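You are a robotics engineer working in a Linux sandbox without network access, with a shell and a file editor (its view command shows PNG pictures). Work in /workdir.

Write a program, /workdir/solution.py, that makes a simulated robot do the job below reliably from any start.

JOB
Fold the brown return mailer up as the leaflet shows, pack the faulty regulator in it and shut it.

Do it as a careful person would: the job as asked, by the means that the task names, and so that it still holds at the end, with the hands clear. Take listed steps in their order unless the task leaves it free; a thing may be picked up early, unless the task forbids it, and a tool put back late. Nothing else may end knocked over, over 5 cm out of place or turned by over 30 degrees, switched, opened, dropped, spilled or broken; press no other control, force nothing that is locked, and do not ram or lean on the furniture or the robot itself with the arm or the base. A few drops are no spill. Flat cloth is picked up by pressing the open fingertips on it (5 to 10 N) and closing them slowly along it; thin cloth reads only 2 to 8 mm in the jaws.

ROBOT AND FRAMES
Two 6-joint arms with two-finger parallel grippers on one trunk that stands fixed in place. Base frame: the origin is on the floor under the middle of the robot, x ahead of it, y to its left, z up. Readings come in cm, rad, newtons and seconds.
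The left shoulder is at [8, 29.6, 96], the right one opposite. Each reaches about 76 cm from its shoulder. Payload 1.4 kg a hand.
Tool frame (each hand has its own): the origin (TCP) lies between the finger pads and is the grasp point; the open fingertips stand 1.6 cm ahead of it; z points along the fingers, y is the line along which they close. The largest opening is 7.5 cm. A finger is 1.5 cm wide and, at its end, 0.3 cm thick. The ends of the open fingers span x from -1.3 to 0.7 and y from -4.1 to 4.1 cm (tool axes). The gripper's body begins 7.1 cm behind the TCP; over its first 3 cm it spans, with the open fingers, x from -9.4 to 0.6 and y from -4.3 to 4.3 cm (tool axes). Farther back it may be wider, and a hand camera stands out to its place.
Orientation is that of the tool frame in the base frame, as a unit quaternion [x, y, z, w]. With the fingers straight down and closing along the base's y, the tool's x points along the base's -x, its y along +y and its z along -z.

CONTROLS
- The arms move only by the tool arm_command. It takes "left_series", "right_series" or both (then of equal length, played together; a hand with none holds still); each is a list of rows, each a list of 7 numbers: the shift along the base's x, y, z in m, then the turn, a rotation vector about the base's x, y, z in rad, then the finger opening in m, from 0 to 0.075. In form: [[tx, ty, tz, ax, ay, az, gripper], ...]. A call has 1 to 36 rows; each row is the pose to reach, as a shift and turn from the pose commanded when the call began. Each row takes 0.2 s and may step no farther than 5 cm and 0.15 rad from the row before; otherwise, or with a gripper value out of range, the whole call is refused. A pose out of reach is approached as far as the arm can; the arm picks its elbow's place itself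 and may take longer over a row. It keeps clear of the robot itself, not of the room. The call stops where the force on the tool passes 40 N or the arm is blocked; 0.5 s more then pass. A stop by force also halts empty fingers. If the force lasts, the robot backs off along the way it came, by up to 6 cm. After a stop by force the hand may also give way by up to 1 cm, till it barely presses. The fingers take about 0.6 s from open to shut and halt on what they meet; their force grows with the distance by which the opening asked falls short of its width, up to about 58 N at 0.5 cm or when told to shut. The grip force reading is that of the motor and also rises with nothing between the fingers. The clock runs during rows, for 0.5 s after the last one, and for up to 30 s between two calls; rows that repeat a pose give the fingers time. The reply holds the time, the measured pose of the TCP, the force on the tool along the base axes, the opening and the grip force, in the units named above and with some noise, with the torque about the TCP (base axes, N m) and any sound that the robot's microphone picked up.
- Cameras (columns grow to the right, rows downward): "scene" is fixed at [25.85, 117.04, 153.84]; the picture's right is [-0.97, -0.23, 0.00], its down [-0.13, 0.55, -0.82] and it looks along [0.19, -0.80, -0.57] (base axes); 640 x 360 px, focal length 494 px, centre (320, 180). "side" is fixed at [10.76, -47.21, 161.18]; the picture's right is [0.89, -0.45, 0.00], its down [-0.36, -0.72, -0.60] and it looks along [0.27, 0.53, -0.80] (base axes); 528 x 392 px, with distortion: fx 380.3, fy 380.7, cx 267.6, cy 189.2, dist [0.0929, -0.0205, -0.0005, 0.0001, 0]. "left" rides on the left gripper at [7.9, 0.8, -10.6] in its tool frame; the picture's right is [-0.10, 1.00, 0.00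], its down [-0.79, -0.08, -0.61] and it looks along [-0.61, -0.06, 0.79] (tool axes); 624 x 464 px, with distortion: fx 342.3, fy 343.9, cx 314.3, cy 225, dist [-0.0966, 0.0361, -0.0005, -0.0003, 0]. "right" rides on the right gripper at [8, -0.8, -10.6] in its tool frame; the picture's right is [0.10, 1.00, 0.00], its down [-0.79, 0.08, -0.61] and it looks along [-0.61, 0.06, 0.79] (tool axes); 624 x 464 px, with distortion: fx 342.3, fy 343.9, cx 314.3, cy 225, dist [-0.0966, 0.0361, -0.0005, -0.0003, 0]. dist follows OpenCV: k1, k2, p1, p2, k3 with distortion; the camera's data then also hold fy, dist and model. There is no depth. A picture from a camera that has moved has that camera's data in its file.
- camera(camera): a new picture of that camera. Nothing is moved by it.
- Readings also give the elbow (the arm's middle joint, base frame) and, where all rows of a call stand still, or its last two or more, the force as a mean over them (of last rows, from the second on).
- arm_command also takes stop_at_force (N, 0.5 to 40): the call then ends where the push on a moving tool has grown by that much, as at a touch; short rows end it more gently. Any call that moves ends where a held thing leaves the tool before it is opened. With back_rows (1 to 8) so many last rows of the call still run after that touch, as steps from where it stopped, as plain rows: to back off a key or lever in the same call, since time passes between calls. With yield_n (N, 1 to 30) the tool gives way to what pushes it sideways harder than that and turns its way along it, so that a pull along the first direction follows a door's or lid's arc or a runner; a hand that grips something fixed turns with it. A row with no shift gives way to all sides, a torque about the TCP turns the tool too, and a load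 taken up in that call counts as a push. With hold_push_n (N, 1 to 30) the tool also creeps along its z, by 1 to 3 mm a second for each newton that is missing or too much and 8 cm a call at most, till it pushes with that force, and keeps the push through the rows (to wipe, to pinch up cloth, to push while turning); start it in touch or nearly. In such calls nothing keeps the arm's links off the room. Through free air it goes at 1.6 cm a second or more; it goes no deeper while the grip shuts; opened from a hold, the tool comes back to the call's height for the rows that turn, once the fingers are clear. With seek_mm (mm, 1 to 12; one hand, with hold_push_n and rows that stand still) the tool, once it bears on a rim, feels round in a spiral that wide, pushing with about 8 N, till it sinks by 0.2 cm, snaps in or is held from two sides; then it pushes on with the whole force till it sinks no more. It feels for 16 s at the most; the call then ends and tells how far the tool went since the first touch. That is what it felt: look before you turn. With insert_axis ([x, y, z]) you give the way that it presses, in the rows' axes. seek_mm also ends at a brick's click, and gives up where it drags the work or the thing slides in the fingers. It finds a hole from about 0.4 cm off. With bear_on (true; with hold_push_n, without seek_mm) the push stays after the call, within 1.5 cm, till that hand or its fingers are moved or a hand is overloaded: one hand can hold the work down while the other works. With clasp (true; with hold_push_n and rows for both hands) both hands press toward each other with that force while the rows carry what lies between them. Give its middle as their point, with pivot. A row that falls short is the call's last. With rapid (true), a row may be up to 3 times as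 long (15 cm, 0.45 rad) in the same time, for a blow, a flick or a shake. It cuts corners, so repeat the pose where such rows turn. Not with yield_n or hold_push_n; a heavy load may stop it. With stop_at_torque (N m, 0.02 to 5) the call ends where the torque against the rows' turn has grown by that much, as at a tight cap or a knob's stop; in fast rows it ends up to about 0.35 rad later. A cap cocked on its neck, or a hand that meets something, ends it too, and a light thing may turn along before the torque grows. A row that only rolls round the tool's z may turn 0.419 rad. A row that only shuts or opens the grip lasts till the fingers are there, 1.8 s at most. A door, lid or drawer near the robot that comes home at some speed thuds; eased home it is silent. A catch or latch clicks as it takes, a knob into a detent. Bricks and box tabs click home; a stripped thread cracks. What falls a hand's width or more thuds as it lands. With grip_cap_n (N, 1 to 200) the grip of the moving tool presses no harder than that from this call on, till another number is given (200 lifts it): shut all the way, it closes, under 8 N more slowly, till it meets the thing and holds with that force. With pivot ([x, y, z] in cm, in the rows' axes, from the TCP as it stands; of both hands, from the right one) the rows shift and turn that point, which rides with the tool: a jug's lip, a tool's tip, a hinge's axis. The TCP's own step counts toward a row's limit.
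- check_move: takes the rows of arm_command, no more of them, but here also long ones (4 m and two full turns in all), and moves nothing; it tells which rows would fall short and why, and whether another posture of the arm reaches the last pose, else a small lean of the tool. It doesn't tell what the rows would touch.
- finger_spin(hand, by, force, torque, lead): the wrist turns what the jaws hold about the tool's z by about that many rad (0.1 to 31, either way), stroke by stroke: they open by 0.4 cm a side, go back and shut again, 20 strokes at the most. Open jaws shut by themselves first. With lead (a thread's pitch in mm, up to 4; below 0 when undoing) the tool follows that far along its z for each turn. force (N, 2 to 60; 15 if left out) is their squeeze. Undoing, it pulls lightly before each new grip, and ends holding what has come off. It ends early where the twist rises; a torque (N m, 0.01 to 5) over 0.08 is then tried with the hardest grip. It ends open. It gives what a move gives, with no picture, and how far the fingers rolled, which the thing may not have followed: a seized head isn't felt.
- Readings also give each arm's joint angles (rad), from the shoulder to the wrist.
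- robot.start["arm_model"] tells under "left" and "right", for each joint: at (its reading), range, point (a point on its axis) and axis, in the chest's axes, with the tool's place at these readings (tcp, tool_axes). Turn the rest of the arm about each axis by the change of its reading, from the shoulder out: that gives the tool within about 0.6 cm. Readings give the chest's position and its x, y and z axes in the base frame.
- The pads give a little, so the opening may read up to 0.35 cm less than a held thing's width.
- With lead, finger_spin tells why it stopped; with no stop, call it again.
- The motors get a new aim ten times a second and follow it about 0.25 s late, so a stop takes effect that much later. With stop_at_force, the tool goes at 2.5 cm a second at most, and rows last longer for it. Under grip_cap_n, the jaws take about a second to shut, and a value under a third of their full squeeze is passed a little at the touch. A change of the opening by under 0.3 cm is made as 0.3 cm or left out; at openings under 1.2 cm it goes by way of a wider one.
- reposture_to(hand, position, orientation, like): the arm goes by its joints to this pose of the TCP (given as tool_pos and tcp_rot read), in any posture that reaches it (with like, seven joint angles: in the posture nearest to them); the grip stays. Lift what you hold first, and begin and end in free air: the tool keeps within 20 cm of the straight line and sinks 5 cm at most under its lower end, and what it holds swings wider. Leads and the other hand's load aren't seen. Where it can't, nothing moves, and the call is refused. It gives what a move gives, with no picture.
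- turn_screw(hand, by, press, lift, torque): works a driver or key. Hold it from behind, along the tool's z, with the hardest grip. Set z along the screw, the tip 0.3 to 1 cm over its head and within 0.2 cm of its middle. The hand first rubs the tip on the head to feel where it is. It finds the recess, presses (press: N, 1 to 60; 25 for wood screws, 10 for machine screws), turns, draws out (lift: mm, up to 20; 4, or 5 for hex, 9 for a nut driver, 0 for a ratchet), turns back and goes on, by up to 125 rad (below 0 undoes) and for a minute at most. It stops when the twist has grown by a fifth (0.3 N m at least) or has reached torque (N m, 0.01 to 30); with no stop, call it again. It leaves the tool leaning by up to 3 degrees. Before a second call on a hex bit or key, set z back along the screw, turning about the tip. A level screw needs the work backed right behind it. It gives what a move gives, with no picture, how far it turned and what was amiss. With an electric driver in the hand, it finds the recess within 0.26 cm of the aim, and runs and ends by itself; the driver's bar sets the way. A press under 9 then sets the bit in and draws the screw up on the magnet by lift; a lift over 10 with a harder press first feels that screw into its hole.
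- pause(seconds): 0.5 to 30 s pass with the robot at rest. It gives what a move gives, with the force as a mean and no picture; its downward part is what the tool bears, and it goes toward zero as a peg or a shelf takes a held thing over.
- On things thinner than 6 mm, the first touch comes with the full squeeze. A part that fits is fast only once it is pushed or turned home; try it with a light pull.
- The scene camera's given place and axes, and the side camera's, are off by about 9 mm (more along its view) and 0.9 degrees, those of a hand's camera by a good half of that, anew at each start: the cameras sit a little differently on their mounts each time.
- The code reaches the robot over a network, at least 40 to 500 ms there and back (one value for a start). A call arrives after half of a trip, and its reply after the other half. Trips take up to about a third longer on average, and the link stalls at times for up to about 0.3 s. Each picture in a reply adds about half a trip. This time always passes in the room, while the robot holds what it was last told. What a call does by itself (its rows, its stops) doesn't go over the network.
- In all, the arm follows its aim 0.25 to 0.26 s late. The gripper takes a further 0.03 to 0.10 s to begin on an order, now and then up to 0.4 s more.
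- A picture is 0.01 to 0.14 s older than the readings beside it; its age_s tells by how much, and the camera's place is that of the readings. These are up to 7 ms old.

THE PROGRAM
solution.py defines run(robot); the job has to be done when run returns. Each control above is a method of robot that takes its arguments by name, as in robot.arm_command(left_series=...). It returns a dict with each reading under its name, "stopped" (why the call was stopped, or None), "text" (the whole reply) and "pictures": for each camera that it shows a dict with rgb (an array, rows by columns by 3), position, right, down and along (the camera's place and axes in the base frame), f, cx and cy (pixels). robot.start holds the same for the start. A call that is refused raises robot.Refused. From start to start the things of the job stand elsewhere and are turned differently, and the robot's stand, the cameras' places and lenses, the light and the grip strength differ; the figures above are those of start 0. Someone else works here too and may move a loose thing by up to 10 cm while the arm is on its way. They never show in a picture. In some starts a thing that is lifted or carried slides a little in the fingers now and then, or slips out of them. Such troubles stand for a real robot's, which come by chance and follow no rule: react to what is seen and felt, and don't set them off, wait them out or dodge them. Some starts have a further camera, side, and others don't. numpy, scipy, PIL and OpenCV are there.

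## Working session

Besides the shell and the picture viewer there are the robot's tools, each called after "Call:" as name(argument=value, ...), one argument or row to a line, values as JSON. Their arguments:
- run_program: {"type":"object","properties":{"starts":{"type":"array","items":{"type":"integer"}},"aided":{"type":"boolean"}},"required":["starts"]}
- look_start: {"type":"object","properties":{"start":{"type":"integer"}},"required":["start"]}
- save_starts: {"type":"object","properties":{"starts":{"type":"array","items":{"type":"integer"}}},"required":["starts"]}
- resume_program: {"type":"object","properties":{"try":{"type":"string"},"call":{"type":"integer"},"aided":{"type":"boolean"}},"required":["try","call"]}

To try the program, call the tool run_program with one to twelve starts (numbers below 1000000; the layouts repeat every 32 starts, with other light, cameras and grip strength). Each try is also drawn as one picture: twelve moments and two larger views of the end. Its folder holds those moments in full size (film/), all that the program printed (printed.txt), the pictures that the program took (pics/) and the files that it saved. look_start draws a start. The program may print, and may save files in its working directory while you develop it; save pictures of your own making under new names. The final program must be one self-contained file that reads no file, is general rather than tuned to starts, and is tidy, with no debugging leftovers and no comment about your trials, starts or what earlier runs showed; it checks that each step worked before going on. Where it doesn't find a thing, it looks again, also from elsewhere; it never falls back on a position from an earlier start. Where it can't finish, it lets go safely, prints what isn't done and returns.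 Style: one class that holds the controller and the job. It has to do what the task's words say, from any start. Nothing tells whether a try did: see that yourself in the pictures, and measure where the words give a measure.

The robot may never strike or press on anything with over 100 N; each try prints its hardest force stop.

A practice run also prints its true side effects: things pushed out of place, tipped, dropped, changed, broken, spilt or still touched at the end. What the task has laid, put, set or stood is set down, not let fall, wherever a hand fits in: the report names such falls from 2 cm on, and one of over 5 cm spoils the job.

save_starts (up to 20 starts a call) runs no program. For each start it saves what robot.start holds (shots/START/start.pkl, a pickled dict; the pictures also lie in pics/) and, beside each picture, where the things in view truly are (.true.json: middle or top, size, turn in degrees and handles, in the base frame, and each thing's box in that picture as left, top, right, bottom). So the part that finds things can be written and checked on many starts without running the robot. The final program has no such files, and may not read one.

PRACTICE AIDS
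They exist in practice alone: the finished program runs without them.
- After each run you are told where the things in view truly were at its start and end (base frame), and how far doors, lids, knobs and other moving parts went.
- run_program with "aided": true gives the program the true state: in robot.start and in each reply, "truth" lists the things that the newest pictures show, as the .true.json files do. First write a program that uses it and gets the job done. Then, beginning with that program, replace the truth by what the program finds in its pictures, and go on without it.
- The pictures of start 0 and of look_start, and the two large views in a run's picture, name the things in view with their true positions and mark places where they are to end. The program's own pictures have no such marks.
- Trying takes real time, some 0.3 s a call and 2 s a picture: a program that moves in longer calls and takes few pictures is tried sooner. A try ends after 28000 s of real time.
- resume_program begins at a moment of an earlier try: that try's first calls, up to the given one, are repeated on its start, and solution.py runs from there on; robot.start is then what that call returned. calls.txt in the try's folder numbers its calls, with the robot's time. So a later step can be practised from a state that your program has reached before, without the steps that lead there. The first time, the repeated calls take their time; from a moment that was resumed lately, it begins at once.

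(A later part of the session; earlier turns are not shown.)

```bash
cd /workdir; cat src/job.py
```

```text
SIDE = {'L': -1, 'R': 1}
WORKER = {'L': 'left', 'R': 'right'}
BLADE = np.array([(-1.5, -0.45, 0.3), (-1.5, 0.45, 0.3), (0.6, -0.45, 0.3), (0.6, 0.45, 0.3), (0.6, 0, 1.6), (-0.8, 0, 1.6)])


def vec(*v):
    return np.array(v, float)


def finger(side, opening):
    """The end of the pad on this side of the tool."""
    return TIP + (0, side * opening / 2, 0)


def backed_off(pose, by):
    return pose._replace(place=pose.place - by * pose.turn[:, 2], push=np.zeros(3))


def nudge(frame, point, turn, behind=0.0, force=0.0):
    """Shut fingers on a panel's outer face."""
    R, t = frame
    offset = ((BLADE - TIP) @ turn.T @ R[:, 2]).max() + CARD / 2 + behind
    return Pose(R @ (*point, -offset) + t, turn, push=force * R[:, 2])


class Job:
    # ---- the mailer's frame: x along the floor, y toward the lid, z up from the table

    def angle(self, name):
        return deg(self.x[crease(name)])

    def panel(self, name, **angles):
        """Turn and shift from the flat blank to a panel in the mailer's frame, if these creases stood so."""
        x = self.x.copy()
        x[POSE] = 0, 0, CARD / 2, 0, 0, 0
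        for panel, angle in angles.items():
            x[crease(panel)] = rad(angle)
        R, t = panel_frames(x)
        return R[PANEL[name]], t[PANEL[name]]

    def on_panel(self, name, point, **angles):
        R, t = self.panel(name, **angles)
        return R @ point + t

    def placed(self, poses, stand=None):
        """Poses from the mailer's frame into the base frame."""
        x, y, yaw = self.x[[0, 1, 5]] if stand is None else stand
        frame = rotv(yaw * UP)
        return [pose._replace(place=vec(x, y, TABLE) + frame @ pose.place, turn=frame @ pose.turn, push=frame @ pose.push)
                for pose in poses]

    def approach(self, hand, make, moving=None, pinch=False, **options):
        """Go to the first of the poses, look, and give the commands for the rest as things then stand."""
        self.travel(hand, self.plan(hand, self.placed(make()), moving, pinch)[0], **options)
        self.look(hand)
        return self.plan(hand, self.placed(make()), moving, pinch)[1:]

    def park(self, hand):
        side = 1 if hand == 'left' else -1
        self.travel(hand, (vec(30, side * 48, 96), down(side * 30, 15), None))

    def hold(self, hand, place, turn, force=18):
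        """Press the floor on the table with shut fingers."""
        touch = Pose(vec(*place, CARD), turn, push=-4 * UP)
        above, *way = self.approach(hand, lambda: [backed_off(touch, 8), backed_off(touch, 1), touch, touch,
                                                   touch._replace(push=-force * UP)])
        self.move(hand, *self.rows(hand, [above], 2, 0.1), *self.rows_after(hand, above, way, 0.6))
        self.show(hand, 'hold')  # DEV

    def let_go(self, hand, by=7):
        p, R = self.read(hand)
        self.move(hand, (p + 0.3 * UP, R, None), (p + 1.5 * UP, R, None), (p + 1.5 * UP - by * R[:, 2], R, None), step=1.5)

    def peel(self, hand, name, hinge, outward, length, heading, pitch, squeeze, press, upto=47):
        """Pin the card just inside a crease with one finger and curl the panel up with the other."""
        hinge, outward = vec(*hinge, CARD), vec(*outward, 0)
        s, wide = np.sign(rotz(heading)[:, 1] @ outward), min(length + 1.9, 7.5)

        def pose(roll, opening, height=0.0, push=0 * UP, span=length + 1):
            return Pose(hinge - outward + height * UP, down(heading, pitch, s * roll), opening, vec(0.5, -s * (span / 2 + 0.1), 1.6), push)
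        poses = [pose(-3, wide, 3, span=wide), pose(-3.5, wide, 0, -5 * UP, wide), pose(-3.5, wide, 0, -press * UP)]
        poses += [pose(roll, length - 0.4, 0, -press * UP - (squeeze - 9) * outward * (roll >= 0)) for roll in np.r_[-3.5, 0, 2, 4, np.linspace(8, upto, 8)]]
        poses += [pose(upto, 7.5, 0, -5 * UP, 7.5), pose(upto, 7.5, 1, span=7.5), pose(upto / 2, 7.5, 7, span=7.5)]
        touch, pin, pinch, *way = self.approach(hand, lambda: poses, name, grip_cap_n=squeeze)
        self.move(hand, touch, touch, pin, step=0.6)
        self.move(hand, *[pinch] * 6)
        self.move(hand, *way[:-3], *[way[-4]] * 5); self.T(hand, 'peak', fit=False)
        self.move(hand, *way[-3:], step=1.5, grip_cap_n=200)
        self.look(hand, 'peeled')

    def fold_back_wall(self):
        worker, holder = HANDS

        def pose(a, y=10.1, lean=55, force=0.0):
            panel = 'tuck' if y > 21.92 else 'lid' if y > 10.965 else 'back'
            R, t = self.panel(panel, back=a, lid=min(a, np.interp(y, [11, 24], [0, 12])))
            return Pose(R @ (-3, y, -np.interp(a, [120, 170], [0.5, 0.2])) + t, down(0, 15, -lean), push=force * R[:, 2])

        def poses():
            edge = self.on_panel('tuck', (-3, 26.6, 0))[1]
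            way = [Pose(vec(-3, edge + ahead, height), down(0, 15, -45)) for ahead, height in ((3, 5), (1.2, 1.3), (-0.3, 0.5))]
            way += [pose(a, 5.645 + np.interp(a, [0, 40, 65, 115], [19.6, 18.3, 18, 4.5]), np.interp(a, [50, 70, 110, 150], [45, 55, 50, 30]),
                         np.interp(a, [60, 115, 150], [0, 5, 10])) for a in np.arange(6, 157, 5)]
            way += [pose(165, lean=27, force=11), pose(176, lean=25, force=12)]
            way += [pose(a, lean=lean) for a, lean in ((155, 30), (140, 38), (125, 45), (110, 52), (95, 55), (80, 55))]
            return way + [Pose(vec(-3, 14, 6), down(0, 15, -55))]
        self.approach(worker, poses, 'back')
        self.hold(holder, (-1, -4), down(0, 20, 55))
        way = self.plan(worker, self.placed(poses()), 'back')[1:]
        self.move(worker, *way[:-9]); self.T(worker, 'peak', fit=False)
        self.let_go(holder, 12); self.T(worker, 'peak', fit=False)
        self.move(worker, *way[-9:-7]); self.wait(20); self.T(worker, 'peak', fit=False); self.show(worker)
        self.move(worker, *way[-7:])
        self.expect(crease('back'), rad(90), rad(5))
        self.look(worker, 'set')

    def fold_front_wall(self):
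        holder, worker = HANDS

        def pose(a, lean=50, force=0.0):
            R, t = self.panel('front', front=a)
            reach, behind = np.interp(a, [20, 50, 120], [4.1, 3.9, 4.5]), np.interp(a, [20, 50, 120, 170], [1.2, 0.45, 0.45, 0.2])
            return Pose(R @ (2.5, -5.645 - reach, -behind) + t, down(0, 8, lean), push=force * R[:, 2])

        def poses():
            rest = self.angle('front')
            under = pose(rest)
            way = [under._replace(place=under.place + shift) for shift in ((0, -5, 4), (0, -2, 0.2), (0, -0.3, 0))]
            way += [pose(a, 50, np.interp(a, [rest, rest + 15, 120, 150], [1, 5, 5, 9])) for a in np.linspace(rest, 150, 20)]
            way += [pose(162, 48, 12), pose(172, 46, 14), pose(172, 46, 14)]
            return way + [pose(a, lean) for a, lean in ((155, 32), (140, 36), (125, 40), (110, 44), (95, 48), (80, 48))] + way[:1]
        self.approach(worker, poses, 'front')
        self.hold(holder, (-2.5, 0.5), down(0, 30, 0), 18)
        way = self.plan(worker, self.placed(poses()), 'front')[1:]
        self.move(worker, *way[:-7]); self.wait(20); self.T(worker, 'peak', fit=False)
        self.move(worker, *way[-7:])
        self.let_go(holder, 10)
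        self.expect(crease('front'), rad(90), rad(5))
        self.look(worker, 'set')
        if self.angle('front') < 75:
            raise Hitch('front')

    def raise_front_wall(self, hand, peak=102):
        def pose(a, reach=2.3, opening=0.0, press=0.0):
            return self.front_grip('left', a, 20, reach, opening, press)

        def poses():
            begin = pose(40, opening=4)
            low = begin._replace(place=vec(-3.5, -9.0, 0.35), point=finger(-1, 4))
            way = [low._replace(place=low.place + shift) for shift in ((0, -3.5, 4), (0, -3, 0), (0, 0, 0))]
            way += [low._replace(place=low.place + (begin.place - low.place) * k, opening=4 - 4 * k, point=finger(-1, 4 - 4 * k)) for k in np.linspace(0.2, 1, 5)]
            way += [pose(40)] * 3 + [pose(a, press=5) for a in np.linspace(45, peak, 9)]
            return way + [pose(a) for a in (90, 75, 62)] + [pose(62, opening=3.5)] * 3 + [pose(62, 9, 3.5)]
        way = self.approach(hand, poses, 'front', True)
        self.move(hand, *way[:11], step=1.5); self.T(hand, 'pinch', fit=False); self.show(hand)  # DEV
        self.move(hand, *way[11:-7], step=1.5)
        self.wait(8); self.T(hand, 'peak', fit=False)
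        self.move(hand, *way[-7:], step=1.5)
        self.look(hand, 'set')

    def wait(self, seconds):
        self.reply = self.robot.pause(seconds=seconds)
        self.note('move')  # DEV

    def fold_ear(self, wall, side, peak=152, stay=6):
        hand, s, name = WORKER[side], SIDE[side], wall + 'ear' + side
        blade = np.array([(-1.5, -0.45, 0.3), (-1.5, 0.45, 0.3), (0.6, -0.45, 0.3), (0.6, 0.45, 0.3), (0.6, 0, 1.6), (-0.8, 0, 1.6)])

        def pose(a, behind=0.0):
            R, t = self.panel(name, **{name: a})
            if wall == 'front':
                turn = down(90, 20, s * np.interp(a, [30, 120], [40, 30]))
            else:
                turn = down(90 - s * np.interp(a, [0, 90], [0, 25]), np.interp(a, [-30, 20, 110, 145], [5, 5, 3, 15]), s * 54)
            offset = ((blade - TIP) @ turn.T @ R[:, 2]).max() + CARD / 2 + behind
            return Pose(R @ (s * 12.7, -7.7 if wall == 'front' else 7.7, -offset) + t, turn, push=2 * R[:, 2])

        def poses():
            rest = self.angle(name)
            begin, end = pose(rest, 1.5), pose(70)
            if wall == 'back':
                begin = pose(rest)._replace(place=self.on_panel(name, (s * 14.1, 7.7, 0)) + (-1.5 * s, 2, 0))
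                begin = [backed_off(begin, 4), begin]
                rest = max(rest, 0)
            else:
                begin = [backed_off(begin, 4), begin]
            return [*begin, *map(pose, np.linspace(rest, peak, 14)), pose(115), pose(90), end, backed_off(end, 6)]
        way = self.approach(hand, poses, name)
        self.move(hand, *way[:-4]); self.wait(stay); self.T(hand, 'peak', fit=False)  # DEV
        self.move(hand, *way[-4:])
        self.look(hand, 'set')

    def front_grip(self, hand, a, pitch, reach=2.0, opening=0.0, press=0.0):
        """The front wall between the fingers, the hand leaning to its own side."""
        s = -1 if hand == 'left' else 1
        R, t = self.panel('front', front=a)
        return Pose(R @ (s * 3.5, -5.645 - reach, 0) + t, R @ self.panel('front', front=90)[0].T @ down(90 + s * 90, pitch), opening, push=-press * UP)

    def hold_front(self, hand, pitch=25, goal=None):
        """Pinch the front wall, set it upright and press the mailer on the table, at the goal (x, y, turn) if there is one."""
        def poses():
            rest = max(self.angle('front'), 62)
            way = [self.front_grip(hand, rest, pitch, reach, opening) for reach, opening in ((10, 4), (6, 4), (2, 4), (2, 0), (2, 0), (2, 0))]
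            return way + [self.front_grip(hand, a, pitch, press=press) for a, press in zip(np.linspace(rest, 91, 5), np.linspace(4, 14, 5))]

        def whole():
            way, held = self.placed(poses()), self.front_grip(hand, 91, pitch)
            if goal is None:
                return way
            lifted = [self.placed([held._replace(place=held.place + 0.8 * UP)], stand)[0] for stand in np.linspace(self.x[[0, 1, 5]], goal, 14)]
            return way[:-2] + lifted + self.placed([held, poses()[-1]], goal)
        self.travel(hand, self.plan(hand, whole(), 'floor' if goal is not None else 'front', True)[0])
        self.look(hand)
        self.move(hand, *self.plan(hand, whole(), 'floor' if goal is not None else 'front', True)[1:], step=1.5, turn=0.08)
        if goal is not None:
            self.expect([0, 1, 5], goal, [0.5, 0.5, 0.04])
        self.expect(crease('front'), rad(91), rad(2))
        self.show(hand, 'front')  # DEV

    def tip_up(self, holder, side, angle=4.5):
        """The holder's command that lifts one side of the mailer."""
        (p, R), s = self.read(holder), SIDE[side]
        pivot, = self.placed([Pose(vec(-s * 9.3, 0, 0), np.eye(3))])
        turn = rotv(-s * rad(angle) * pivot.turn[:, 1])
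        return pivot.place + turn @ (p - pivot.place) + 0.3 * UP, turn @ R, None

    def square_back_wall(self, side):
        """Hold the back wall upright till its crease has taken that set."""
        hand, s = WORKER[side], SIDE[side]

        def pose(a, behind=0.0, force=0.0):
            R, t = self.panel('back', back=a)
            return Pose(R @ (s * 7.3, 9.3, -0.5 - behind) + t, down(90 + s * 12, 3, s * 52), push=force * R[:, 2])

        def poses():
            begin = pose(self.angle('back'), 1.5)
            return [backed_off(begin, 7), begin, pose(self.angle('back')), pose(93, force=3), pose(93, force=5), pose(86, 1.5), backed_off(pose(86, 1.5), 7)]
        way = self.approach(hand, poses, 'back')
        self.move(hand, *way[:-2], step=1); self.T(hand, 'down', fit=False); self.show(hand)
        self.wait(15)
        self.move(hand, *way[-2:], step=2)
        self.look(hand, 'set')

    def roll_in(self, side):
        hand, s = WORKER[side], SIDE[side]
        outer, top, inner = (name + side for name in ('outer', 'top', 'inner'))

        def pose(a, bend, opening=0.0, force=3.0, behind=0.0, reach=3.0):
            R, t = self.panel(inner, **{outer: a, top: max(bend - 20, 0) / 2, inner: bend - max(bend - 20, 0) / 2})
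            place = R @ (s * (15.305 + reach), -1.3, -CARD / 2 - behind) + t
            lean = np.interp(a + bend, [50, 110, 180, 225], [48, 22, 18, 0])
            return Pose(np.maximum(place, (-99, -99, 0.3)), down(90, 24, s * lean), opening, finger(s, opening), force * R[:, 2])

        def poses():
            bend = self.angle(top) + self.angle(inner)
            begin = Pose(self.on_panel(inner, (s * 22, -1.3, 0)) * (1, 1, 0) + 0.5 * UP, down(90, 24, s * 48))
            way = [begin._replace(place=begin.place + shift) for shift in ((0, 0, 4), (0, 0, 0), (-s * 2.7, 0, 0))]
            way += [pose(a, bend + 7 * min(a / 15, 1), np.interp(a, [50, 90], [0, 3]), 1.5, np.interp(a, [0, 30], [1.5, 0.3]), np.interp(a, [20, 60], [4, 3]))
                    for a in np.linspace(max(self.angle(outer), 12), 90, 15)]
            way += [pose(90, b, np.interp(b, [20, 60], [3, 4.2]), 4, 0.2, np.interp(b, [90, 135], [3, 3.8])) for b in np.linspace(35, 135, 11)]
            way += [Pose(vec(s * (9.5 - opening / 2), -1.3, height), down(90, 24, 0), opening)
                    for opening, height in ((3.7, 2.2), (3.2, 1.5), (2.7, 1.1), (2.3, 1.1), (1.9, 1.2), (1.5, 1.3), (1.5, 2.2))]
            return way + [Pose(vec(s * 9, -1.3, height), down(90, 24, 0), 0.75, push=-force * UP) for height, force in ((2.2, 0), (2.2, 12), (1.2, 12))]
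        *way, pinch, press, slide = self.approach(hand, poses, outer)
        holder = other_hand(hand)
        held = *self.aim[holder], None
        self.go({holder: [self.tip_up(holder, side)], hand: way[:1]}, step=1); self.T(hand, 'tipped', fit=False)
        self.move(hand, way[1], step=1)
        self.move(holder, held, step=0.5); self.T(hand, 'under', fit=False)
        self.move(hand, *way[2:]); self.T(hand, 'roll', fit=False)
        self.move(hand, *[pinch] * 3)
        self.move(hand, press, slide, slide, step=0.15); self.T(hand, 'slid', fit=False)

    def release(self, hand, opening=3.0, by=8):
        p, R = self.read(hand)
        self.move(hand, (p, R, None), *[(p, R, opening)] * 3, (p - by * R[:, 2], R, opening), step=2, grip_cap_n=200)

    def press_ridge(self, side, y=0.0, force=18):
        hand, s = WORKER[side], SIDE[side]
        touch = Pose(vec(s * 8.75, y, 5.6), down(90, 24, 0), push=-3 * UP)
        way = self.approach(hand, lambda: [backed_off(touch, 5), backed_off(touch, 1), touch, touch, *[touch._replace(push=-force * UP)] * 3], 'outer' + side)
        self.move(hand, *way, step=0.6); self.T(hand, 'ridge', fit=False); self.show(hand)

    def fold_wing(self, side, peak=148):
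        """Slide the open fingers over wing and lid from the side, so that one finger backs the lid."""
        hand, s, name = WORKER[side], SIDE[side], 'wing' + side
        turn = down(90 + s * 80, 70)

        def pose(a, behind=0.0, slack=0.0, force=0.0):
            R, t = self.panel(name, **{name: a})
            lid, origin = self.panel('lid')
            place = R @ (s * np.interp(a, [90, 150], [11.2, 11.5]), 16.0, -CARD / 2 - behind) + t
            opening = (place - origin) @ lid[:, 2] + CARD / 2 + slack
            return Pose(place, turn, opening, vec(0.3, s * opening / 2, 1.6), force * R[:, 2] * (1, a < 90, 1))

        def poses():
            rest = self.angle(name)
            begin, end = pose(rest, 0.8, 2.5), pose(75, 0, 1.5)
            way = [backed_off(begin, 5), begin]
            way += [pose(a, 0, np.interp(a, [45, 90, 105], [2, 0.7, 0]), np.interp(a, [rest, 70], [2, 7])) for a in np.linspace(rest, peak, 16)]
            return way + [pose(130, 0, 0.4), pose(105, 0, 1), end, backed_off(end, 6)]
        way = self.approach(hand, poses, 'lid')
        self.move(hand, *way[:10]); self.T(hand, 'mid', fit=False)  # DEV
        self.move(hand, *way[10:-4]); self.wait(10); self.T(hand, 'peak', fit=False)  # DEV
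        self.move(hand, *way[-4:])
        self.look(hand, 'set')

    def flap_grip(self, side, name, point, pitch, a, out=0.0, opening=0.0):
        """One of the lid's flaps between the fingers, which come from the side."""
        s, (R, t) = SIDE[side], self.panel(name, **{name: a})
        turn = R @ self.panel(name, back=90, lid=0, **{name: 0})[0].T @ down(90 + s * 90, pitch)
        return backed_off(Pose(R @ (s * point[0], point[1], 0) + t, turn, opening), out)

    def fold_tuck(self, side='R', turned=84, peak=122):
        """Turn the flap in a pinch as far as the wrist goes, then press it on with the outer finger."""
        hand, s = WORKER[side], SIDE[side]

        def grip(*where):
            return self.flap_grip(side, 'tuck', (4.5, 24.7), 80, *where)

        def press(a, opening=3.2, force=0.0):
            R, t = self.panel('tuck', tuck=a)
            return Pose(R @ (s * 5.5, 24.8, -CARD / 2) + t, grip(turned).turn, opening, vec(0.7, -s * opening / 2, 0.6), force * R[:, 2])

        def poses():
            rest = min(self.angle('tuck'), turned)
            way = [grip(rest, out, opening) for out, opening in ((8, 4), (4, 4), (0, 4), (0, 0), (0, 0), (0, 0))]
            way += [grip(a)._replace(push=vec(0, 2, -2)) for a in np.linspace(rest + 8, turned, 8)]
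            way += [press(turned + 2 * opening, opening, 8) for opening in np.linspace(1.2, 3.2, 5)]
            way += [press(a, force=8) for a in np.linspace(turned + 12, peak, 6)]
            return way + [press(108, force=5), press(90, force=3), press(60), backed_off(press(60), 6)]
        way = self.approach(hand, poses, 'lid', True)
        self.move(hand, *way[:14], step=2); self.T(hand, 'turned', fit=False)  # DEV
        self.move(hand, *way[14:-4], step=2)
        self.insist(hand, *self.placed([press(peak)]))
        self.wait(8)
        self.T(hand, 'peak', fit=False)  # DEV
        self.move(hand, *way[-4:], step=2)
        self.look(hand, 'set')

    def start_wing(self, side, peak=72):
        hand, name = WORKER[side], 'wing' + side

        def grip(*where):
            return self.flap_grip(side, name, (10.0, 16.6), 60, *where)

        def poses():
            rest = max(self.angle(name), 15)
            way = [grip(rest, out, opening) for out, opening in ((8, 4.5), (4, 4.5), (0, 4.5), (0, 0), (0, 0), (0, 0))]
            way += [grip(a) for a in np.r_[np.linspace(rest, peak, 8), np.linspace(peak, 38, 5)]]
            return way + [grip(38, 0, 3)] * 3 + [grip(38, 6, 3)]
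        self.move(hand, *self.approach(hand, poses, 'lid', True), step=2)
        self.look(hand, 'set')

    def back_stop(self, side):
        hand, s = WORKER[side], SIDE[side]
        touch = Pose(vec(s * 5.5, 6.5, 0), down(90 + s * 5, 3, s * 48), push=-4 * UP)
        away = touch._replace(place=touch.place + (0, 1, 1), push=0 * UP)
        way = self.approach(hand, lambda: [backed_off(away, 8), away, touch, touch, touch._replace(push=-22 * UP)], 'back')
        self.move(hand, *way, step=1); self.show(hand)

    def shut_lid(self, hand, x=4.5):
        s = -1 if hand == 'left' else 1

        def pose(lid, tuck, lean, slack=0.0, above=0.0):
            """One fingertip on the flap and the other on the lid."""
            turn = down(90 + s * 90, 20, -s * lean)
            R, t = self.panel('lid', lid=lid)
            front, closing = self.on_panel('tuck', (x, 25.1, -CARD / 2), lid=lid, tuck=tuck), -s * turn[:, 1]
            opening = ((R @ (x, 21.92, -CARD / 2) + t - front) @ R[:, 2]) / (closing @ R[:, 2]) + slack
            return Pose(front + above * UP, turn, min(opening, 7.5), finger(s, min(opening, 7.5)))

        def poses():
            lid, tuck = self.angle('lid'), self.angle('tuck')
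            way = [pose(lid, tuck, 0, 1.5, 4), pose(lid, tuck, 0, 1.5), pose(lid + 3, 82, 0, 1.2), pose(lid + 6, 92, 0, 0.8)]
            way += [pose(a, np.interp(a, [6, 30, 55, 67, 74], [92, 102, 113, 113, 106]), np.interp(a, [0, 30, 67], [0, 5, 38]), np.interp(a, [6, 20], [0.8, 0]))
                    for a in np.linspace(lid + 10, 74, 17)]
            for a, lean, force in ((75, 30, 2), (78, 20, 4), (82, 10, 5), (86, 3, 6), (90, 0, 8), (91, 0, 12)):
                way.append(Pose(self.on_panel('lid', (x, 19.6, -CARD / 2), lid=a), down(90 + s * 90, 20, -s * lean), 5.0, finger(-s, 5.0), -force * UP))
            return way
        way = self.approach(hand, poses, 'lid')
        for a, b in ((0, 3), (3, 9), (9, 14), (14, 17), (17, 20), (20, 23), (23, 26)):
            self.move(hand, *way[a:b], step=1.5); self.T(hand, 'shut', fit=False); self.show(hand)
        p, R = self.read(hand)
        for up in (0.3, 1.5, 5):
            self.move(hand, (p + up * UP, R, None)); self.T(hand, 'up', fit=False); self.show(hand)

    def pack(self, hand, place, yaw):
        """Take the regulator across its round body and set it down on the mailer's floor."""
        best = None
        for turned in (0, 180):
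            for skew in (-25, -12, 0, 12, 25):
                for pitch in (20, 28, 36):
                    take = Pose(vec(*place, TABLE + 1.3), down(yaw + turned + skew, pitch), 7.5)
                    put = Pose(vec(0, -0.3, 1.17), down(180 + skew, pitch), 0)
                    over = put._replace(place=put.place + (0, -1, 6.5))
                    poses = [take, backed_off(take, 6), *self.placed([put, over])]
                    q, margin = self.inverse(hand, np.array([p.place - p.turn @ TIP for p in poses]), np.array([p.turn for p in poses]))
                    score = min(margin.min(), 0.4) + 0.1 * min(self.clearance(hand, q[2:], 6.5, FINGER_ENDS).min(), 1.5) - abs(skew) / 400
                    if best is None or score > best[0]:
                        best = score, take, put, over, (turned, skew, pitch)
        score, take, put, over, what = best
        print('pack', score, what)  # DEV
        above, *way = self.plan(hand, [take._replace(place=take.place + height * UP) for height in (7, 3, 0, 0)], None, True)
        self.travel(hand, above)
        self.move(hand, *way, step=1.5)
        self.move(hand, *[(None, None, 0)] * 4); self.T(hand, 'grip', fit=False); self.show(hand)
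        held = take._replace(opening=0, place=take.place + 3 * UP)
        beside, over_wall, over, put = self.placed([over._replace(place=vec(17, -1.3, 4.3)), over._replace(place=vec(17, -1.3, 7.7)), over, put])
        way = self.plan(hand, [held, beside, over_wall, over, put._replace(place=put.place + 2 * UP), put._replace(push=-4 * UP)], None, True)
        self.move(hand, *way[:-1], carrying=True, step=2.5, turn=0.1); self.T(hand, 'over', fit=False); self.show(hand)
        print([t for t in self.truth if 'faulty' in t['name']])  # DEV
        self.move(hand, way[-1], way[-1], step=0.6, carrying=True); self.show(hand)
        p, R = self.read(hand)
        self.move(hand, *[(p, R, 6.6)] * 4, (p + 2 * UP, R, 6.6), (*way[-3][:2], 6.6), step=1.5)
        self.look(hand, 'packed')
        print([t for t in self.truth if 'faulty' in t['name']])  # DEV
```

```bash
cd /workdir; cat src/geo.py src/arm.py
```

```text
import re
from collections import namedtuple

import numpy as np
import cv2
from scipy.sparse.csgraph import dijkstra
from scipy.spatial.transform import Rotation

HANDS = ('left', 'right')
TABLE = 74.0
CARD = 0.27
UP = np.array([0., 0., 1.])
rad, deg = np.radians, np.degrees


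def other_hand(hand):
    return HANDS[1 - HANDS.index(hand)]


def unit(v):
    v = np.asarray(v, float)
    return v / np.linalg.norm(v, axis=-1, keepdims=True)


def rotv(v):
    return cv2.Rodrigues(np.asarray(v, float))[0]


def logr(R):
    return Rotation.from_matrix(R).as_rotvec()


def rotz(degrees):
    return rotv([0, 0, rad(degrees)])


def wrap(degrees):
    return (degrees + 180) % 360 - 180


def down(heading=0, pitch=0, roll=0):
    """Fingers down, the hand's camera behind them; pitch tips them ahead, roll to the left."""
    return rotz(heading) @ rotv([rad(roll), 0, 0]) @ rotv([0, -rad(pitch), 0]) @ np.diag([-1., 1, -1])


def build_panels():
    """The blank's panels: name, parent, a point of the crease, the way from it, corners.

    A corner's third number is 1 where the side that begins there is a cut edge.
    """
    panels = [('floor', None, (0, 0), (1, 0), [(-9.33, -5.65, 0), (9.33, -5.65, 0), (9.33, 5.65, 0), (-9.33, 5.65, 0)]),
              ('front', 'floor', (0, -5.645), (0, -1),
               [(-9, -5.645, 0), (-9, -10.95, 1), (-1.1, -10.95, 0), (1.1, -10.95, 1), (9, -10.95, 0), (9, -5.645, 0)]),
              ('back', 'floor', (0, 5.645), (0, 1), [(-9, 5.645, 0), (9, 5.645, 0), (9, 10.965, 0), (-9, 10.965, 0)]),
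              ('lid', 'back', (0, 10.965), (0, 1), [(-8.2, 10.965, 0), (8.2, 10.965, 0), (8.2, 21.92, 0), (-8.2, 21.92, 0)]),
              ('tuck', 'lid', (0, 21.92), (0, 1),
               [(-7.9, 21.92, 0), (7.9, 21.92, 1), (7.9, 24.7, 1), (7.4, 26.1, 1), (6, 26.6, 1), (-6, 26.6, 1),
                (-7.4, 26.1, 1), (-7.9, 24.7, 1)])]
    for side, s in (('L', -1), ('R', 1)):
        half = [('outer', 'floor', 9.327, [(9.327, -5.7, 1), (14.63, -5.7, 0), (14.63, 5.7, 1), (9.327, 5.7, 0)]),
                ('top', 'outer' + side, 14.63, [(14.63, -5.35, 1), (15.305, -5.35, 0), (15.305, 5.35, 1), (14.63, 5.35, 0)]),
                ('inner', 'top' + side, 15.305, [(15.305, -5.35, 1), (20.5, -5.25, 1), (20.5, 5.25, 1), (15.305, 5.35, 0)]),
                ('wing', 'lid', 8.2, [(8.2, 11.1, 0), (8.5, 11.1, 1), (10, 12.1, 1), (11.5, 13.7, 1), (12.6, 15.6, 1),
                                      (12.6, 19.7, 1), (8.2, 21.33, 0)])]
        for wall, t in (('front', -1), ('back', 1)):
            ear = [(9, 5.9, 1), (13.8, 5.9, 0), (14.1, 6.2, 1), (14.1, 9.3, 1), (11.7, 10.7, 1), (9, 10.7, 0)]
            half.append((wall + 'ear', wall, 9.0, [(x, t * y, c) for x, y, c in ear]))
        panels += [(name + side, parent, (s * at, 0), (s, 0), [(s * x, y, c) for x, y, c in corners])
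                   for name, parent, at, corners in half]
    return panels


PANELS = build_panels()
PANEL = {p[0]: i for i, p in enumerate(PANELS)}
PARENT = [PANEL.get(p[1]) for p in PANELS]
PIVOT = np.array([(*p[2], 0) for p in PANELS], float)
AXIS = np.cross([(*p[3], 0) for p in PANELS], UP)
CORNERS = [np.array(p[4], float) for p in PANELS]


def sides_of(corners):
    """Start, end, outward normal and kind of each side of a convex polygon."""
    a = np.c_[corners[:, :2], np.zeros(len(corners))]
    b = np.roll(a, -1, 0)
    n = unit(np.cross(b - a, UP))
    return a, b, n * np.sign(((a - a.mean(0)) * n).sum(1))[:, None], corners[:, 2]


def build_slabs():
    """Each panel as the planes (normals, offsets) that bound it."""
    slabs = []
    for corners in CORNERS:
        a, _, n, _ = sides_of(corners)
        slabs.append((np.vstack([n, UP, -UP]), np.r_[(a * n).sum(1), CARD / 2, CARD / 2]))
    return slabs


def build_rim(step=0.4):
    """Points along the cut edges: panel, place on the flat blank, outward normal."""
    rim = []
    for i, corners in enumerate(CORNERS):
        for a, b, n, cut in zip(*sides_of(corners)):
            count = int(np.linalg.norm(b - a) / step) * int(cut)
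            for t in (np.arange(count) + .5) / max(count, 1):
                p = a + t * (b - a)
                if not (abs(p[0]) > 20.4 and 1.8 < abs(p[1]) < 4.1):
                    rim.append((i, p, n))
    return [np.array(column) for column in zip(*rim)]


def build_chain():
    """chain[i, j]: crease j carries panel i."""
    chain = np.eye(len(PANELS))
    for i in range(1, len(PANELS)):
        chain[i] += chain[PARENT[i]]
    return chain[:, 1:]


SLABS, CHAIN = build_slabs(), build_chain()
RIM_PANEL, RIM_POINT, RIM_NORMAL = build_rim()

# The estimate: the floor's place and turn, the creases, and for each arm its joints' offsets,
# their play in the present posture and the seat of its camera.
POSE, CREASES = slice(0, 6), slice(6, 22)
OFFSET = {'left': slice(22, 28), 'right': slice(40, 46)}
PLAY = {'left': slice(28, 34), 'right': slice(46, 52)}
MOUNT = {'left': slice(34, 40), 'right': slice(52, 58)}
STATES = 58


def crease(name):
    return 5 + PANEL[name]


def panel_frames(x):
    """Turn and shift of every panel from the flat blank to the base frame."""
    Rs, ts = [rotv([x[3], x[4], 0]) @ rotv([0, 0, x[5]])], [x[:3]]
    for i in range(1, len(PANELS)):
        R, up = rotv(AXIS[i] * x[5 + i]), PARENT[i]
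        Rs.append(Rs[up] @ R)
        ts.append(Rs[up] @ (PIVOT[i] - R @ PIVOT[i]) + ts[up])
    return np.array(Rs), np.array(ts)


def carry(frames, panel, points, shift=True):
    return np.einsum('nij,nj->ni', frames[0][panel], points) + (frames[1][panel] if shift else 0)


def cast(frames, origin, rays):
    """For each ray and panel, the multiple of the ray at which it enters that panel."""
    hits = np.full((len(rays), len(PANELS)), np.inf)
    for i, (normals, offsets) in enumerate(SLABS):
        normals = normals @ frames[0][i].T
        along = rays @ normals.T
        at = (offsets - normals @ (origin - frames[1][i])) / np.where(np.abs(along) < 1e-9, 1e-9, along)
        enter = np.where(along < 0, at, 0).max(1)
        hit = enter < np.where(along < 0, np.inf, at).min(1)
        hits[hit, i] = enter[hit]
    return hits


def distance_to_panels(frames, points, moving=None):
    """A lower bound of each point's distance from the nearest panel that the moving crease doesn't carry."""
    nearest = np.full(points.shape[:-1], np.inf)
    for (normals, offsets), R, t, creases in zip(SLABS, *frames, CHAIN):
        if moving == 'floor' or moving and creases[PANEL[moving] - 1]:
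            continue
        beyond = np.maximum((points - t) @ (R @ normals.T) - offsets, 0)
        nearest = np.minimum(nearest, np.hypot(beyond[..., :-2].max(-1), beyond[..., -2:].max(-1)))
    return nearest


def project(pic, view, points):
    R, t = view
    local = (points - t) @ R
    z = np.maximum(local[..., 2], 1e-2)
    x, y = local[..., 0] / z, local[..., 1] / z
    if 'dist' in pic:
        k1, k2, p1, p2 = pic['dist'][:4]
        r2 = np.minimum(x * x + y * y, 2)
        f = 1 + k1 * r2 + k2 * r2 * r2
        xy = np.clip(x * y, -2, 2)
        x, y = x * f + 2 * p1 * xy + p2 * r2, y * f + 2 * p2 * xy + p1 * r2
    return np.stack([pic['f'] * x + pic['cx'], pic.get('fy', pic['f']) * y + pic['cy']], -1)


def rays_of(pic, view, pixels):
    K = np.array([[pic['f'], 0, pic['cx']], [0, pic.get('fy', pic['f']), pic['cy']], [0, 0, 1]])
    flat = cv2.undistortPoints(np.asarray(pixels, float).reshape(-1, 1, 2), K, np.asarray(pic.get('dist', np.zeros(5)), float))
    return np.c_[flat[:, 0], np.ones(len(flat))] @ view[0].T


def given_view(pic):
    return Rotation.from_matrix(np.array([pic['right'], pic['down'], pic['along']]).T).as_matrix(), np.array(pic['position'], float)

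STIFFNESS = np.array([250, 350, 250, 20, 22, 18.])
JOINTS = [0, 1, 3, 4, 5, 6]
ELBOW_STRAIGHT, SHOULDER_AHEAD, WRIST_LINK = 0.24, 2.0, 7.39
KNUCKLE = np.array([-4.4, 0, -16.64])
TIP = np.array([0.3, 0, 1.6])
MOUNTING_PLATE = np.array([[-12, -46, 77], [17, 46, 87]])
TILTS = np.array([(0, 0, 0)] + [rotz(way) @ (rad(tilt), 0, 0) for tilt in (4, 8, 12, 17, 22, 28) for way in range(0, 360, 30)])
PITCHES = np.outer(rad(np.arange(-28, 29, 4)), (0, 1, 0))
Pose = namedtuple('Pose', 'place turn opening point push', defaults=(0.0, TIP, np.zeros(3)))
# Balls that cover a finger (at no opening) and the rest of the hand: x, y, z in the tool frame and radius.
FINGER_BALLS = np.array([(-0.3, 0.15, 0.9, 0.7), (-0.8, 0.3, -0.7, 1.1), (-0.5, 0.6, -2.6, 1.2), (-2.9, 0.6, -2.6, 1.2),
                         (-0.7, 0.9, -5, 1.5), (-3.1, 0.9, -5, 1.5), (-5.5, 0.9, -5.2, 1.5), (-7.6, 0.9, -6, 1.2)])
FINGER_ENDS = 8
HAND_BALLS = np.array([(x, y, -9, 2.3) for x in (-7.4, -4.4, -1.4) for y in (-2.3, 2.3)]
                      + [(x, y, -7.9, 1) for x in (-8.6, -5.8, -3, -0.2) for y in (-3.7, 3.7)]
                      + [(-4.4, 0, -13, 3.3), (-4.4, 0, -17, 3.6), (1.5, 0, -12.5, 1), (4.5, 0, -12, 1), (8.3, 0, -11.3, 2.1)])


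class Hitch(Exception):
    """A step did not go as planned."""


class Arm:
    def start_arms(self, robot):
        self.robot, self.reply = robot, robot.start
        chest = np.array(self.reply['chest position'])
        self.arm = {}
        self.reply['arm_model'] = self.reply.get('arm_model') or MODEL  # DEV
        for hand, model in self.reply['arm_model'].items():
            self.arm[hand] = dict(at=np.array(model['at'])[JOINTS], range=np.array(model['range'])[JOINTS],
                                  point=np.array(model['point'])[JOINTS] + chest, axis=unit(np.array(model['axis'])[JOINTS]),
                                  tcp=np.array(model['tcp']) + chest,
                                  turn=Rotation.from_matrix(np.array(model['tool_axes']).T).as_matrix())
        self.aim = {hand: self.read(hand) for hand in HANDS}
        self.opening = {hand: self.reply[hand + '_width'] for hand in HANDS}
        self.obstacles, self.adrift = [], set(HANDS)

    # ---- kinematics

    def read(self, hand):
        return np.array(self.reply[hand + '_tool_pos']), Rotation.from_quat(self.reply[hand + '_tcp_rot']).as_matrix()

    def joints(self, hand):
        return np.array(self.reply[hand + '_joint angles'])[JOINTS]

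    def force(self, hand):
        return np.array(self.reply[hand + '_contact_force'])

    def forward(self, hand, q):
        """Place and turn of the tool, with the axis and a point of each joint."""
        arm, R, t, axes, points = self.arm[hand], np.eye(3), np.zeros(3), [], []
        for axis, point, angle in zip(arm['axis'], arm['point'], q - arm['at']):
            axes.append(R @ axis)
            points.append(R @ point + t)
            turn = rotv(axis * angle)
            t, R = t + R @ (point - turn @ point), R @ turn
        return R @ arm['tcp'] + t, R @ arm['turn'], np.array(axes), np.array(points)

    def inverse(self, hand, p, R):
        """Joint readings for true poses, and how far they stay from their ends (negative: out of reach)."""
        arm = self.arm[hand]
        base, shoulder, elbow, wrist, knuckle, _ = arm['point']
        upper, fore = np.linalg.norm(elbow - shoulder), np.linalg.norm(wrist - elbow)
        out = p + R @ KNUCKLE - (*base[:2], shoulder[2])
        ahead, mirror = unit(out * (1, 1, 0)), np.sign(arm['axis'][0, 2])
        pitch = np.arctan2((R[..., 2] * ahead).sum(-1), R[..., 2, 2]) % (2 * np.pi)
        sway = np.arccos(np.clip(mirror * (R[..., 2] * np.cross(UP, ahead)).sum(-1), -1, 1))
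        across = np.cos(pitch)[..., None] * ahead - np.sin(pitch)[..., None] * UP
        r = (out * ahead).sum(-1) - SHOULDER_AHEAD - WRIST_LINK * np.sin(pitch)
        h = out[..., 2] - WRIST_LINK * np.cos(pitch)
        bend = (r * r + h * h - upper ** 2 - fore ** 2) / (2 * upper * fore)
        crook = np.arccos(np.clip(bend, -1, 1))
        lift = np.arctan2(r, h) - np.arctan2(fore * np.sin(crook), upper + fore * np.cos(crook))
        q = np.stack([mirror * np.arctan2(ahead[..., 1], ahead[..., 0]), lift, crook + ELBOW_STRAIGHT, pitch - lift - crook - ELBOW_STRAIGHT,
                      sway, -mirror * np.arctan2((R[..., 1] * across).sum(-1), (R[..., 0] * across).sum(-1))], -1) - self.x[OFFSET[hand]]
        low, high = arm['range'].T
        return q, np.minimum(np.minimum(q - low, high - q).min(-1), 2 * (0.99 - bend))

    def misreading(self, hand, x):
        return x[OFFSET[hand]] + x[PLAY[hand]]

    def tool(self, hand, x=None):
        """Where the tool truly is, by the estimate."""
        q, (p, R) = self.joints(hand), self.read(hand)
        before, after = self.forward(hand, q), self.forward(hand, q + self.misreading(hand, self.x if x is None else x))
        return p + after[0] - before[0], after[1] @ before[1].T @ R

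    def aim_for(self, hand, p, R, point, push):
        """The pose to command so that this point of the tool is truly at p and pushes with that force."""
        q = self.inverse(hand, p - R @ point, R)[0]
        at, turn, axes, points = self.forward(hand, q + self.x[OFFSET[hand]])
        after = self.forward(hand, q - 0.7 * self.x[PLAY[hand]] + np.cross(axes, p - points) @ push / 100 / STIFFNESS)
        return p - R @ point + after[0] - at, after[1] @ turn.T @ R

    def plan(self, hand, poses, moving=None, pinch=False):
        """Commands for poses in the base frame, each tilted as little as keeps the arm within reach and clear.

        The crease named as moving, and all that it carries, is meant to be touched.
        A pinch keeps one tilt throughout, and that in the plane of the pads.
        """
        place, turn, opening, point, push = (np.array(column) for column in zip(*poses))
        tilts = PITCHES if pinch else TILTS
        R = Rotation.from_rotvec(tilts).as_matrix()
        R = turn[:, None] @ R if pinch else R @ turn[:, None]
        q, margin = self.inverse(hand, place[:, None] - (R @ point[:, None, :, None])[..., 0], R)
        gap = self.clearance(hand, q.reshape(-1, 6), opening.max(), FINGER_ENDS, moving).reshape(margin.shape)
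        cost = deg(np.linalg.norm(tilts, axis=1)) ** 2 / 30 + 400 * np.maximum(0.12 - margin, 0) + 8 * np.maximum(1 - gap, 0) ** 2
        change = deg(np.linalg.norm(tilts[:, None] - tilts, axis=-1)) ** 2 * (1000 if pinch else 0.25)
        for i in range(len(poses) - 1, 0, -1):
            cost[i - 1] += (cost[i] + change).min(1)
        chosen = [cost[0].argmin()]
        for row in cost[1:]:
            chosen.append((row + change[chosen[-1]]).argmin())
        picked = np.arange(len(poses)), chosen
        self.planned = deg(np.linalg.norm(tilts[chosen], axis=1)).max(), margin[picked].min(), gap[picked].min()  # DEV
        if self.planned[0] > 13 or self.planned[2] < 0: print('   plan', hand, moving, 'tilt %.0f margin %.2f gap %.1f' % self.planned, gap[picked].argmin(), len(poses))  # DEV
        if margin[picked].min() < 0.02:
            raise Hitch('out of reach')
        return [(*self.aim_for(hand, place[i], R[i, k], point[i], push[i]), opening[i]) for i, k in enumerate(chosen)]

    # ---- free paths

    def balls(self, hand, postures, opening):
        """Centres (for each posture) and radii of the balls that cover an arm; the fingers come first."""
        arm, R, t, links = self.arm[hand], np.eye(3)[None], np.zeros((1, 3)), []
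        for axis, point, angles in zip(arm['axis'], arm['point'], (postures - arm['at']).T):
            turn = Rotation.from_rotvec(np.outer(angles, axis)).as_matrix()
            t, R = t + (R @ (point - turn @ point)[..., None])[..., 0], R @ turn
            links.append((R, t))
        finger = FINGER_BALLS + (0, opening / 2, 0, 0)
        tool = np.vstack([np.stack([finger, finger * (1, -1, 1, 1)], 1).reshape(-1, 4), HAND_BALLS])
        _, _, elbow, wrist, knuckle, _ = arm['point']
        crook = 6 * unit(np.cross(wrist - elbow, arm['axis'][2]))
        parts = ((5, arm['tcp'] + tool[:, :3] @ arm['turn'].T, tool[:, 3]),
                 (3, np.array([knuckle + 2.5 * arm['axis'][4], (knuckle + wrist) / 2]), [4.4, 4]),
                 (2, np.linspace(wrist, elbow + crook, 6), np.linspace(4.3, 6, 6)))
        centres = [points @ links[link][0].transpose(0, 2, 1) + links[link][1][:, None] for link, points, _ in parts]
        return np.concatenate(centres, 1), np.concatenate([radii for _, _, radii in parts])

    def clearance(self, hand, postures, opening, skip=0, moving=None):
        """For each posture, the arm's distance from the mailer, the furniture and the other arm."""
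        centres, radii = self.balls(hand, postures + self.x[OFFSET[hand]], opening)
        centres, radii, other = centres[:, skip:], radii[skip:], other_hand(hand)
        others, other_radii = self.balls(other, self.joints(other)[None] + self.x[OFFSET[other]], self.opening[other])
        gaps = [centres[..., 2] - TABLE, distance_to_panels(panel_frames(self.x), centres, moving),
                (np.linalg.norm(centres[:, :, None] - others, axis=-1) - other_radii).min(-1) - 1]
        for low, high in [MOUNTING_PLATE] + self.obstacles:
            gaps.append(np.linalg.norm(centres - np.clip(centres, low, high), axis=-1))
        return (np.min(gaps, 0) - radii).min(1)

    def route(self, hand, goal, opening, margin=3.0):
        """Postures that lead to the goal through free air: the shortest way over random stations."""
        start, (low, high) = self.joints(hand), self.arm[hand]['range'].T
        random, scale = np.random.default_rng(0), np.array([45, 45, 30, 15, 15, 8.])
        stations = start + random.uniform(-0.1, 1.1, (160, 1)).clip(0, 1) * (goal - start)
        stations += random.uniform(0.15, 1, (160, 1)) * random.normal((0, -0.4, 0.1, -0.2, 0, 0), (.3, .3, .3, .35, .3, .2), (160, 6))
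        stations = np.clip(stations, low + (0.1, 0.1, 0.5, 0.1, 0.1, 0.1), high - 0.1)
        stations = np.vstack([start, goal, stations[self.clearance(hand, stations, opening) > margin][:60]])
        length = np.linalg.norm((stations[:, None] - stations) * scale, axis=-1) + 3
        tight, cost, checked = self.clearance(hand, stations[:2], opening), length.copy(), set()
        while True:
            came_from = dijkstra(cost, indices=1, return_predecessors=True)[1]
            path = [0]
            while path[-1] != 1:
                path.append(came_from[path[-1]])
            fresh = {(min(a, b), max(a, b)) for a, b in zip(path, path[1:])} - checked
            if not fresh or len(checked) > 400:
                return stations[path]
            for a, b in fresh:
                postures = np.linspace(stations[a], stations[b], int(length[a, b] / 1.5) + 2)
                from_ends = np.linalg.norm((postures[:, None] - stations[:2]) * scale, axis=-1)
                wanted = np.minimum(margin, (tight - 0.3 + 0.15 * from_ends).min(1))
                cost[a, b] = cost[b, a] = length[a, b] + 30 * np.maximum(wanted - self.clearance(hand, postures, opening), 0).sum()
            checked |= fresh

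    # ---- motion

    def rows(self, hand, way, step, turn):
        (p0, R0), g0, rows = self.aim[hand], self.opening[hand], []
        for p1, R1, g1 in way:
            p1, R1, g1 = p0 if p1 is None else p1, R0 if R1 is None else R1, g0 if g1 is None else g1
            swing = logr(R1 @ R0.T)
            count = int(max(1, np.ceil(np.linalg.norm(p1 - p0) / step), np.ceil(np.linalg.norm(swing) / turn)))
            rows += [(p0 + (p1 - p0) * s, rotv(swing * s) @ R0, g0 + (g1 - g0) * s) for s in np.arange(1, count + 1) / count]
            p0, R0, g0 = p1, R1, g1
        return rows

    def go(self, ways, step=3.0, turn=0.13, carrying=False, **options):
        """Lead each hand through its list of (place, turn, opening); card that slips off a finger is no reason to stop."""
        series = {hand: self.rows(hand, way, step, turn) for hand, way in ways.items()}
        count = max(map(len, series.values()))
        series = {hand: [rows[int(np.ceil((i + 1) * len(rows) / count)) - 1] for i in range(count)] for hand, rows in series.items()}
        for first in range(0, count, 36):
            call = {}
            for hand, rows in series.items():
                p0, R0 = self.aim[hand]
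                call[hand + '_series'] = [[*((p - p0) / 100).tolist(), *logr(R @ R0.T).tolist(), float(np.clip(g, 0, 7.5)) / 100]
                                          for p, R, g in rows[first:first + 36]]
            self.reply = self.robot.arm_command(**call, **options)
            stopped = self.reply['stopped'] or ''
            short = stopped or 'out of reach' in self.reply['text']
            wanted = {hand: series[hand][first:] if hand in series else [(*self.aim[hand], self.opening[hand])] for hand in HANDS}
            for hand in HANDS:
                if hand in series and not short:
                    p, R, self.opening[hand] = wanted[hand][:36][-1]
                    self.aim[hand] = p, R
                elif hand in series or stopped:
                    self.aim[hand], self.opening[hand] = self.read(hand), self.reply[hand + '_width']
                    self.adrift.add(hand)
            self.note('move')  # DEV
            if 'left the tool' in stopped and not carrying:
                row = int(re.search(r'row (\d+)', stopped)[1])
                return self.go({hand: way[row:] or way[-1:] for hand, way in wanted.items()}, step + 0.1, turn + 0.005, **options)
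            if short:
                raise Hitch(stopped or 'a hand fell short of its aim')

    def move(self, hand, *way, **options):
        self.go({hand: way}, **options)

    def insist(self, hand, pose, most=1.5):
        """Make up for what the soft joints give under load, by no more than so far."""
        begin = self.aim[hand][0]
        for _ in range(3):
            p, R = self.tool(hand)
            miss = pose.place - p - R @ pose.point
            if np.linalg.norm(miss) < 0.15:
                return
            shift = self.aim[hand][0] + miss - begin
            self.move(hand, (begin + shift * min(1, most / np.linalg.norm(shift)), None, None))

    def travel(self, hand, target, **options):
        """Go to the target round whatever is in the way. After a stop, the commanded pose is named anew there."""
        p, R, opening = target
        opening = self.opening[hand] if opening is None else opening
        stations, way = self.route(hand, self.inverse(hand, p, R)[0] + self.x[OFFSET[hand]], max(opening, self.opening[hand])), []
        for a, b in zip(stations, stations[1:]):
            fine = [self.forward(hand, q)[:2] for q in np.linspace(a, b, 12)]
            need = max(max(np.linalg.norm(u[0] - v[0]) / 4, np.linalg.norm(logr(u[1] @ v[1].T)) / 0.125) for u, v in zip(fine, fine[1:]))
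            way += [(*self.forward(hand, q)[:2], None) for q in np.linspace(a, b, int(11 * need) + 2)[1:]]
        way = [(p1, R1, None if i < 2 else opening) for i, (p1, R1, _) in enumerate(way[:-1])] + [(p, R, opening)]
        self.move(hand, *way, step=4.5, turn=0.14, **options)
        if hand in self.adrift:
            self.reply = self.robot.reposture_to(hand=hand, position=p.tolist(), orientation=Rotation.from_matrix(R).as_quat().tolist(),
                                                 like=self.reply[hand + '_joint angles'])
            self.adrift.remove(hand)
            self.note('move'); print('   resync', hand, p - self.read(hand)[0])  # DEV

    def rows_after(self, hand, begin, way, step=2.0):
        """A way in short steps, from a pose that the hand has not reached yet."""
        aim, opening = self.aim[hand], self.opening[hand]
        self.aim[hand], self.opening[hand] = begin[:2], begin[2]
        rows = self.rows(hand, way, step, 0.12)
        self.aim[hand], self.opening[hand] = aim, opening
        return rows
```

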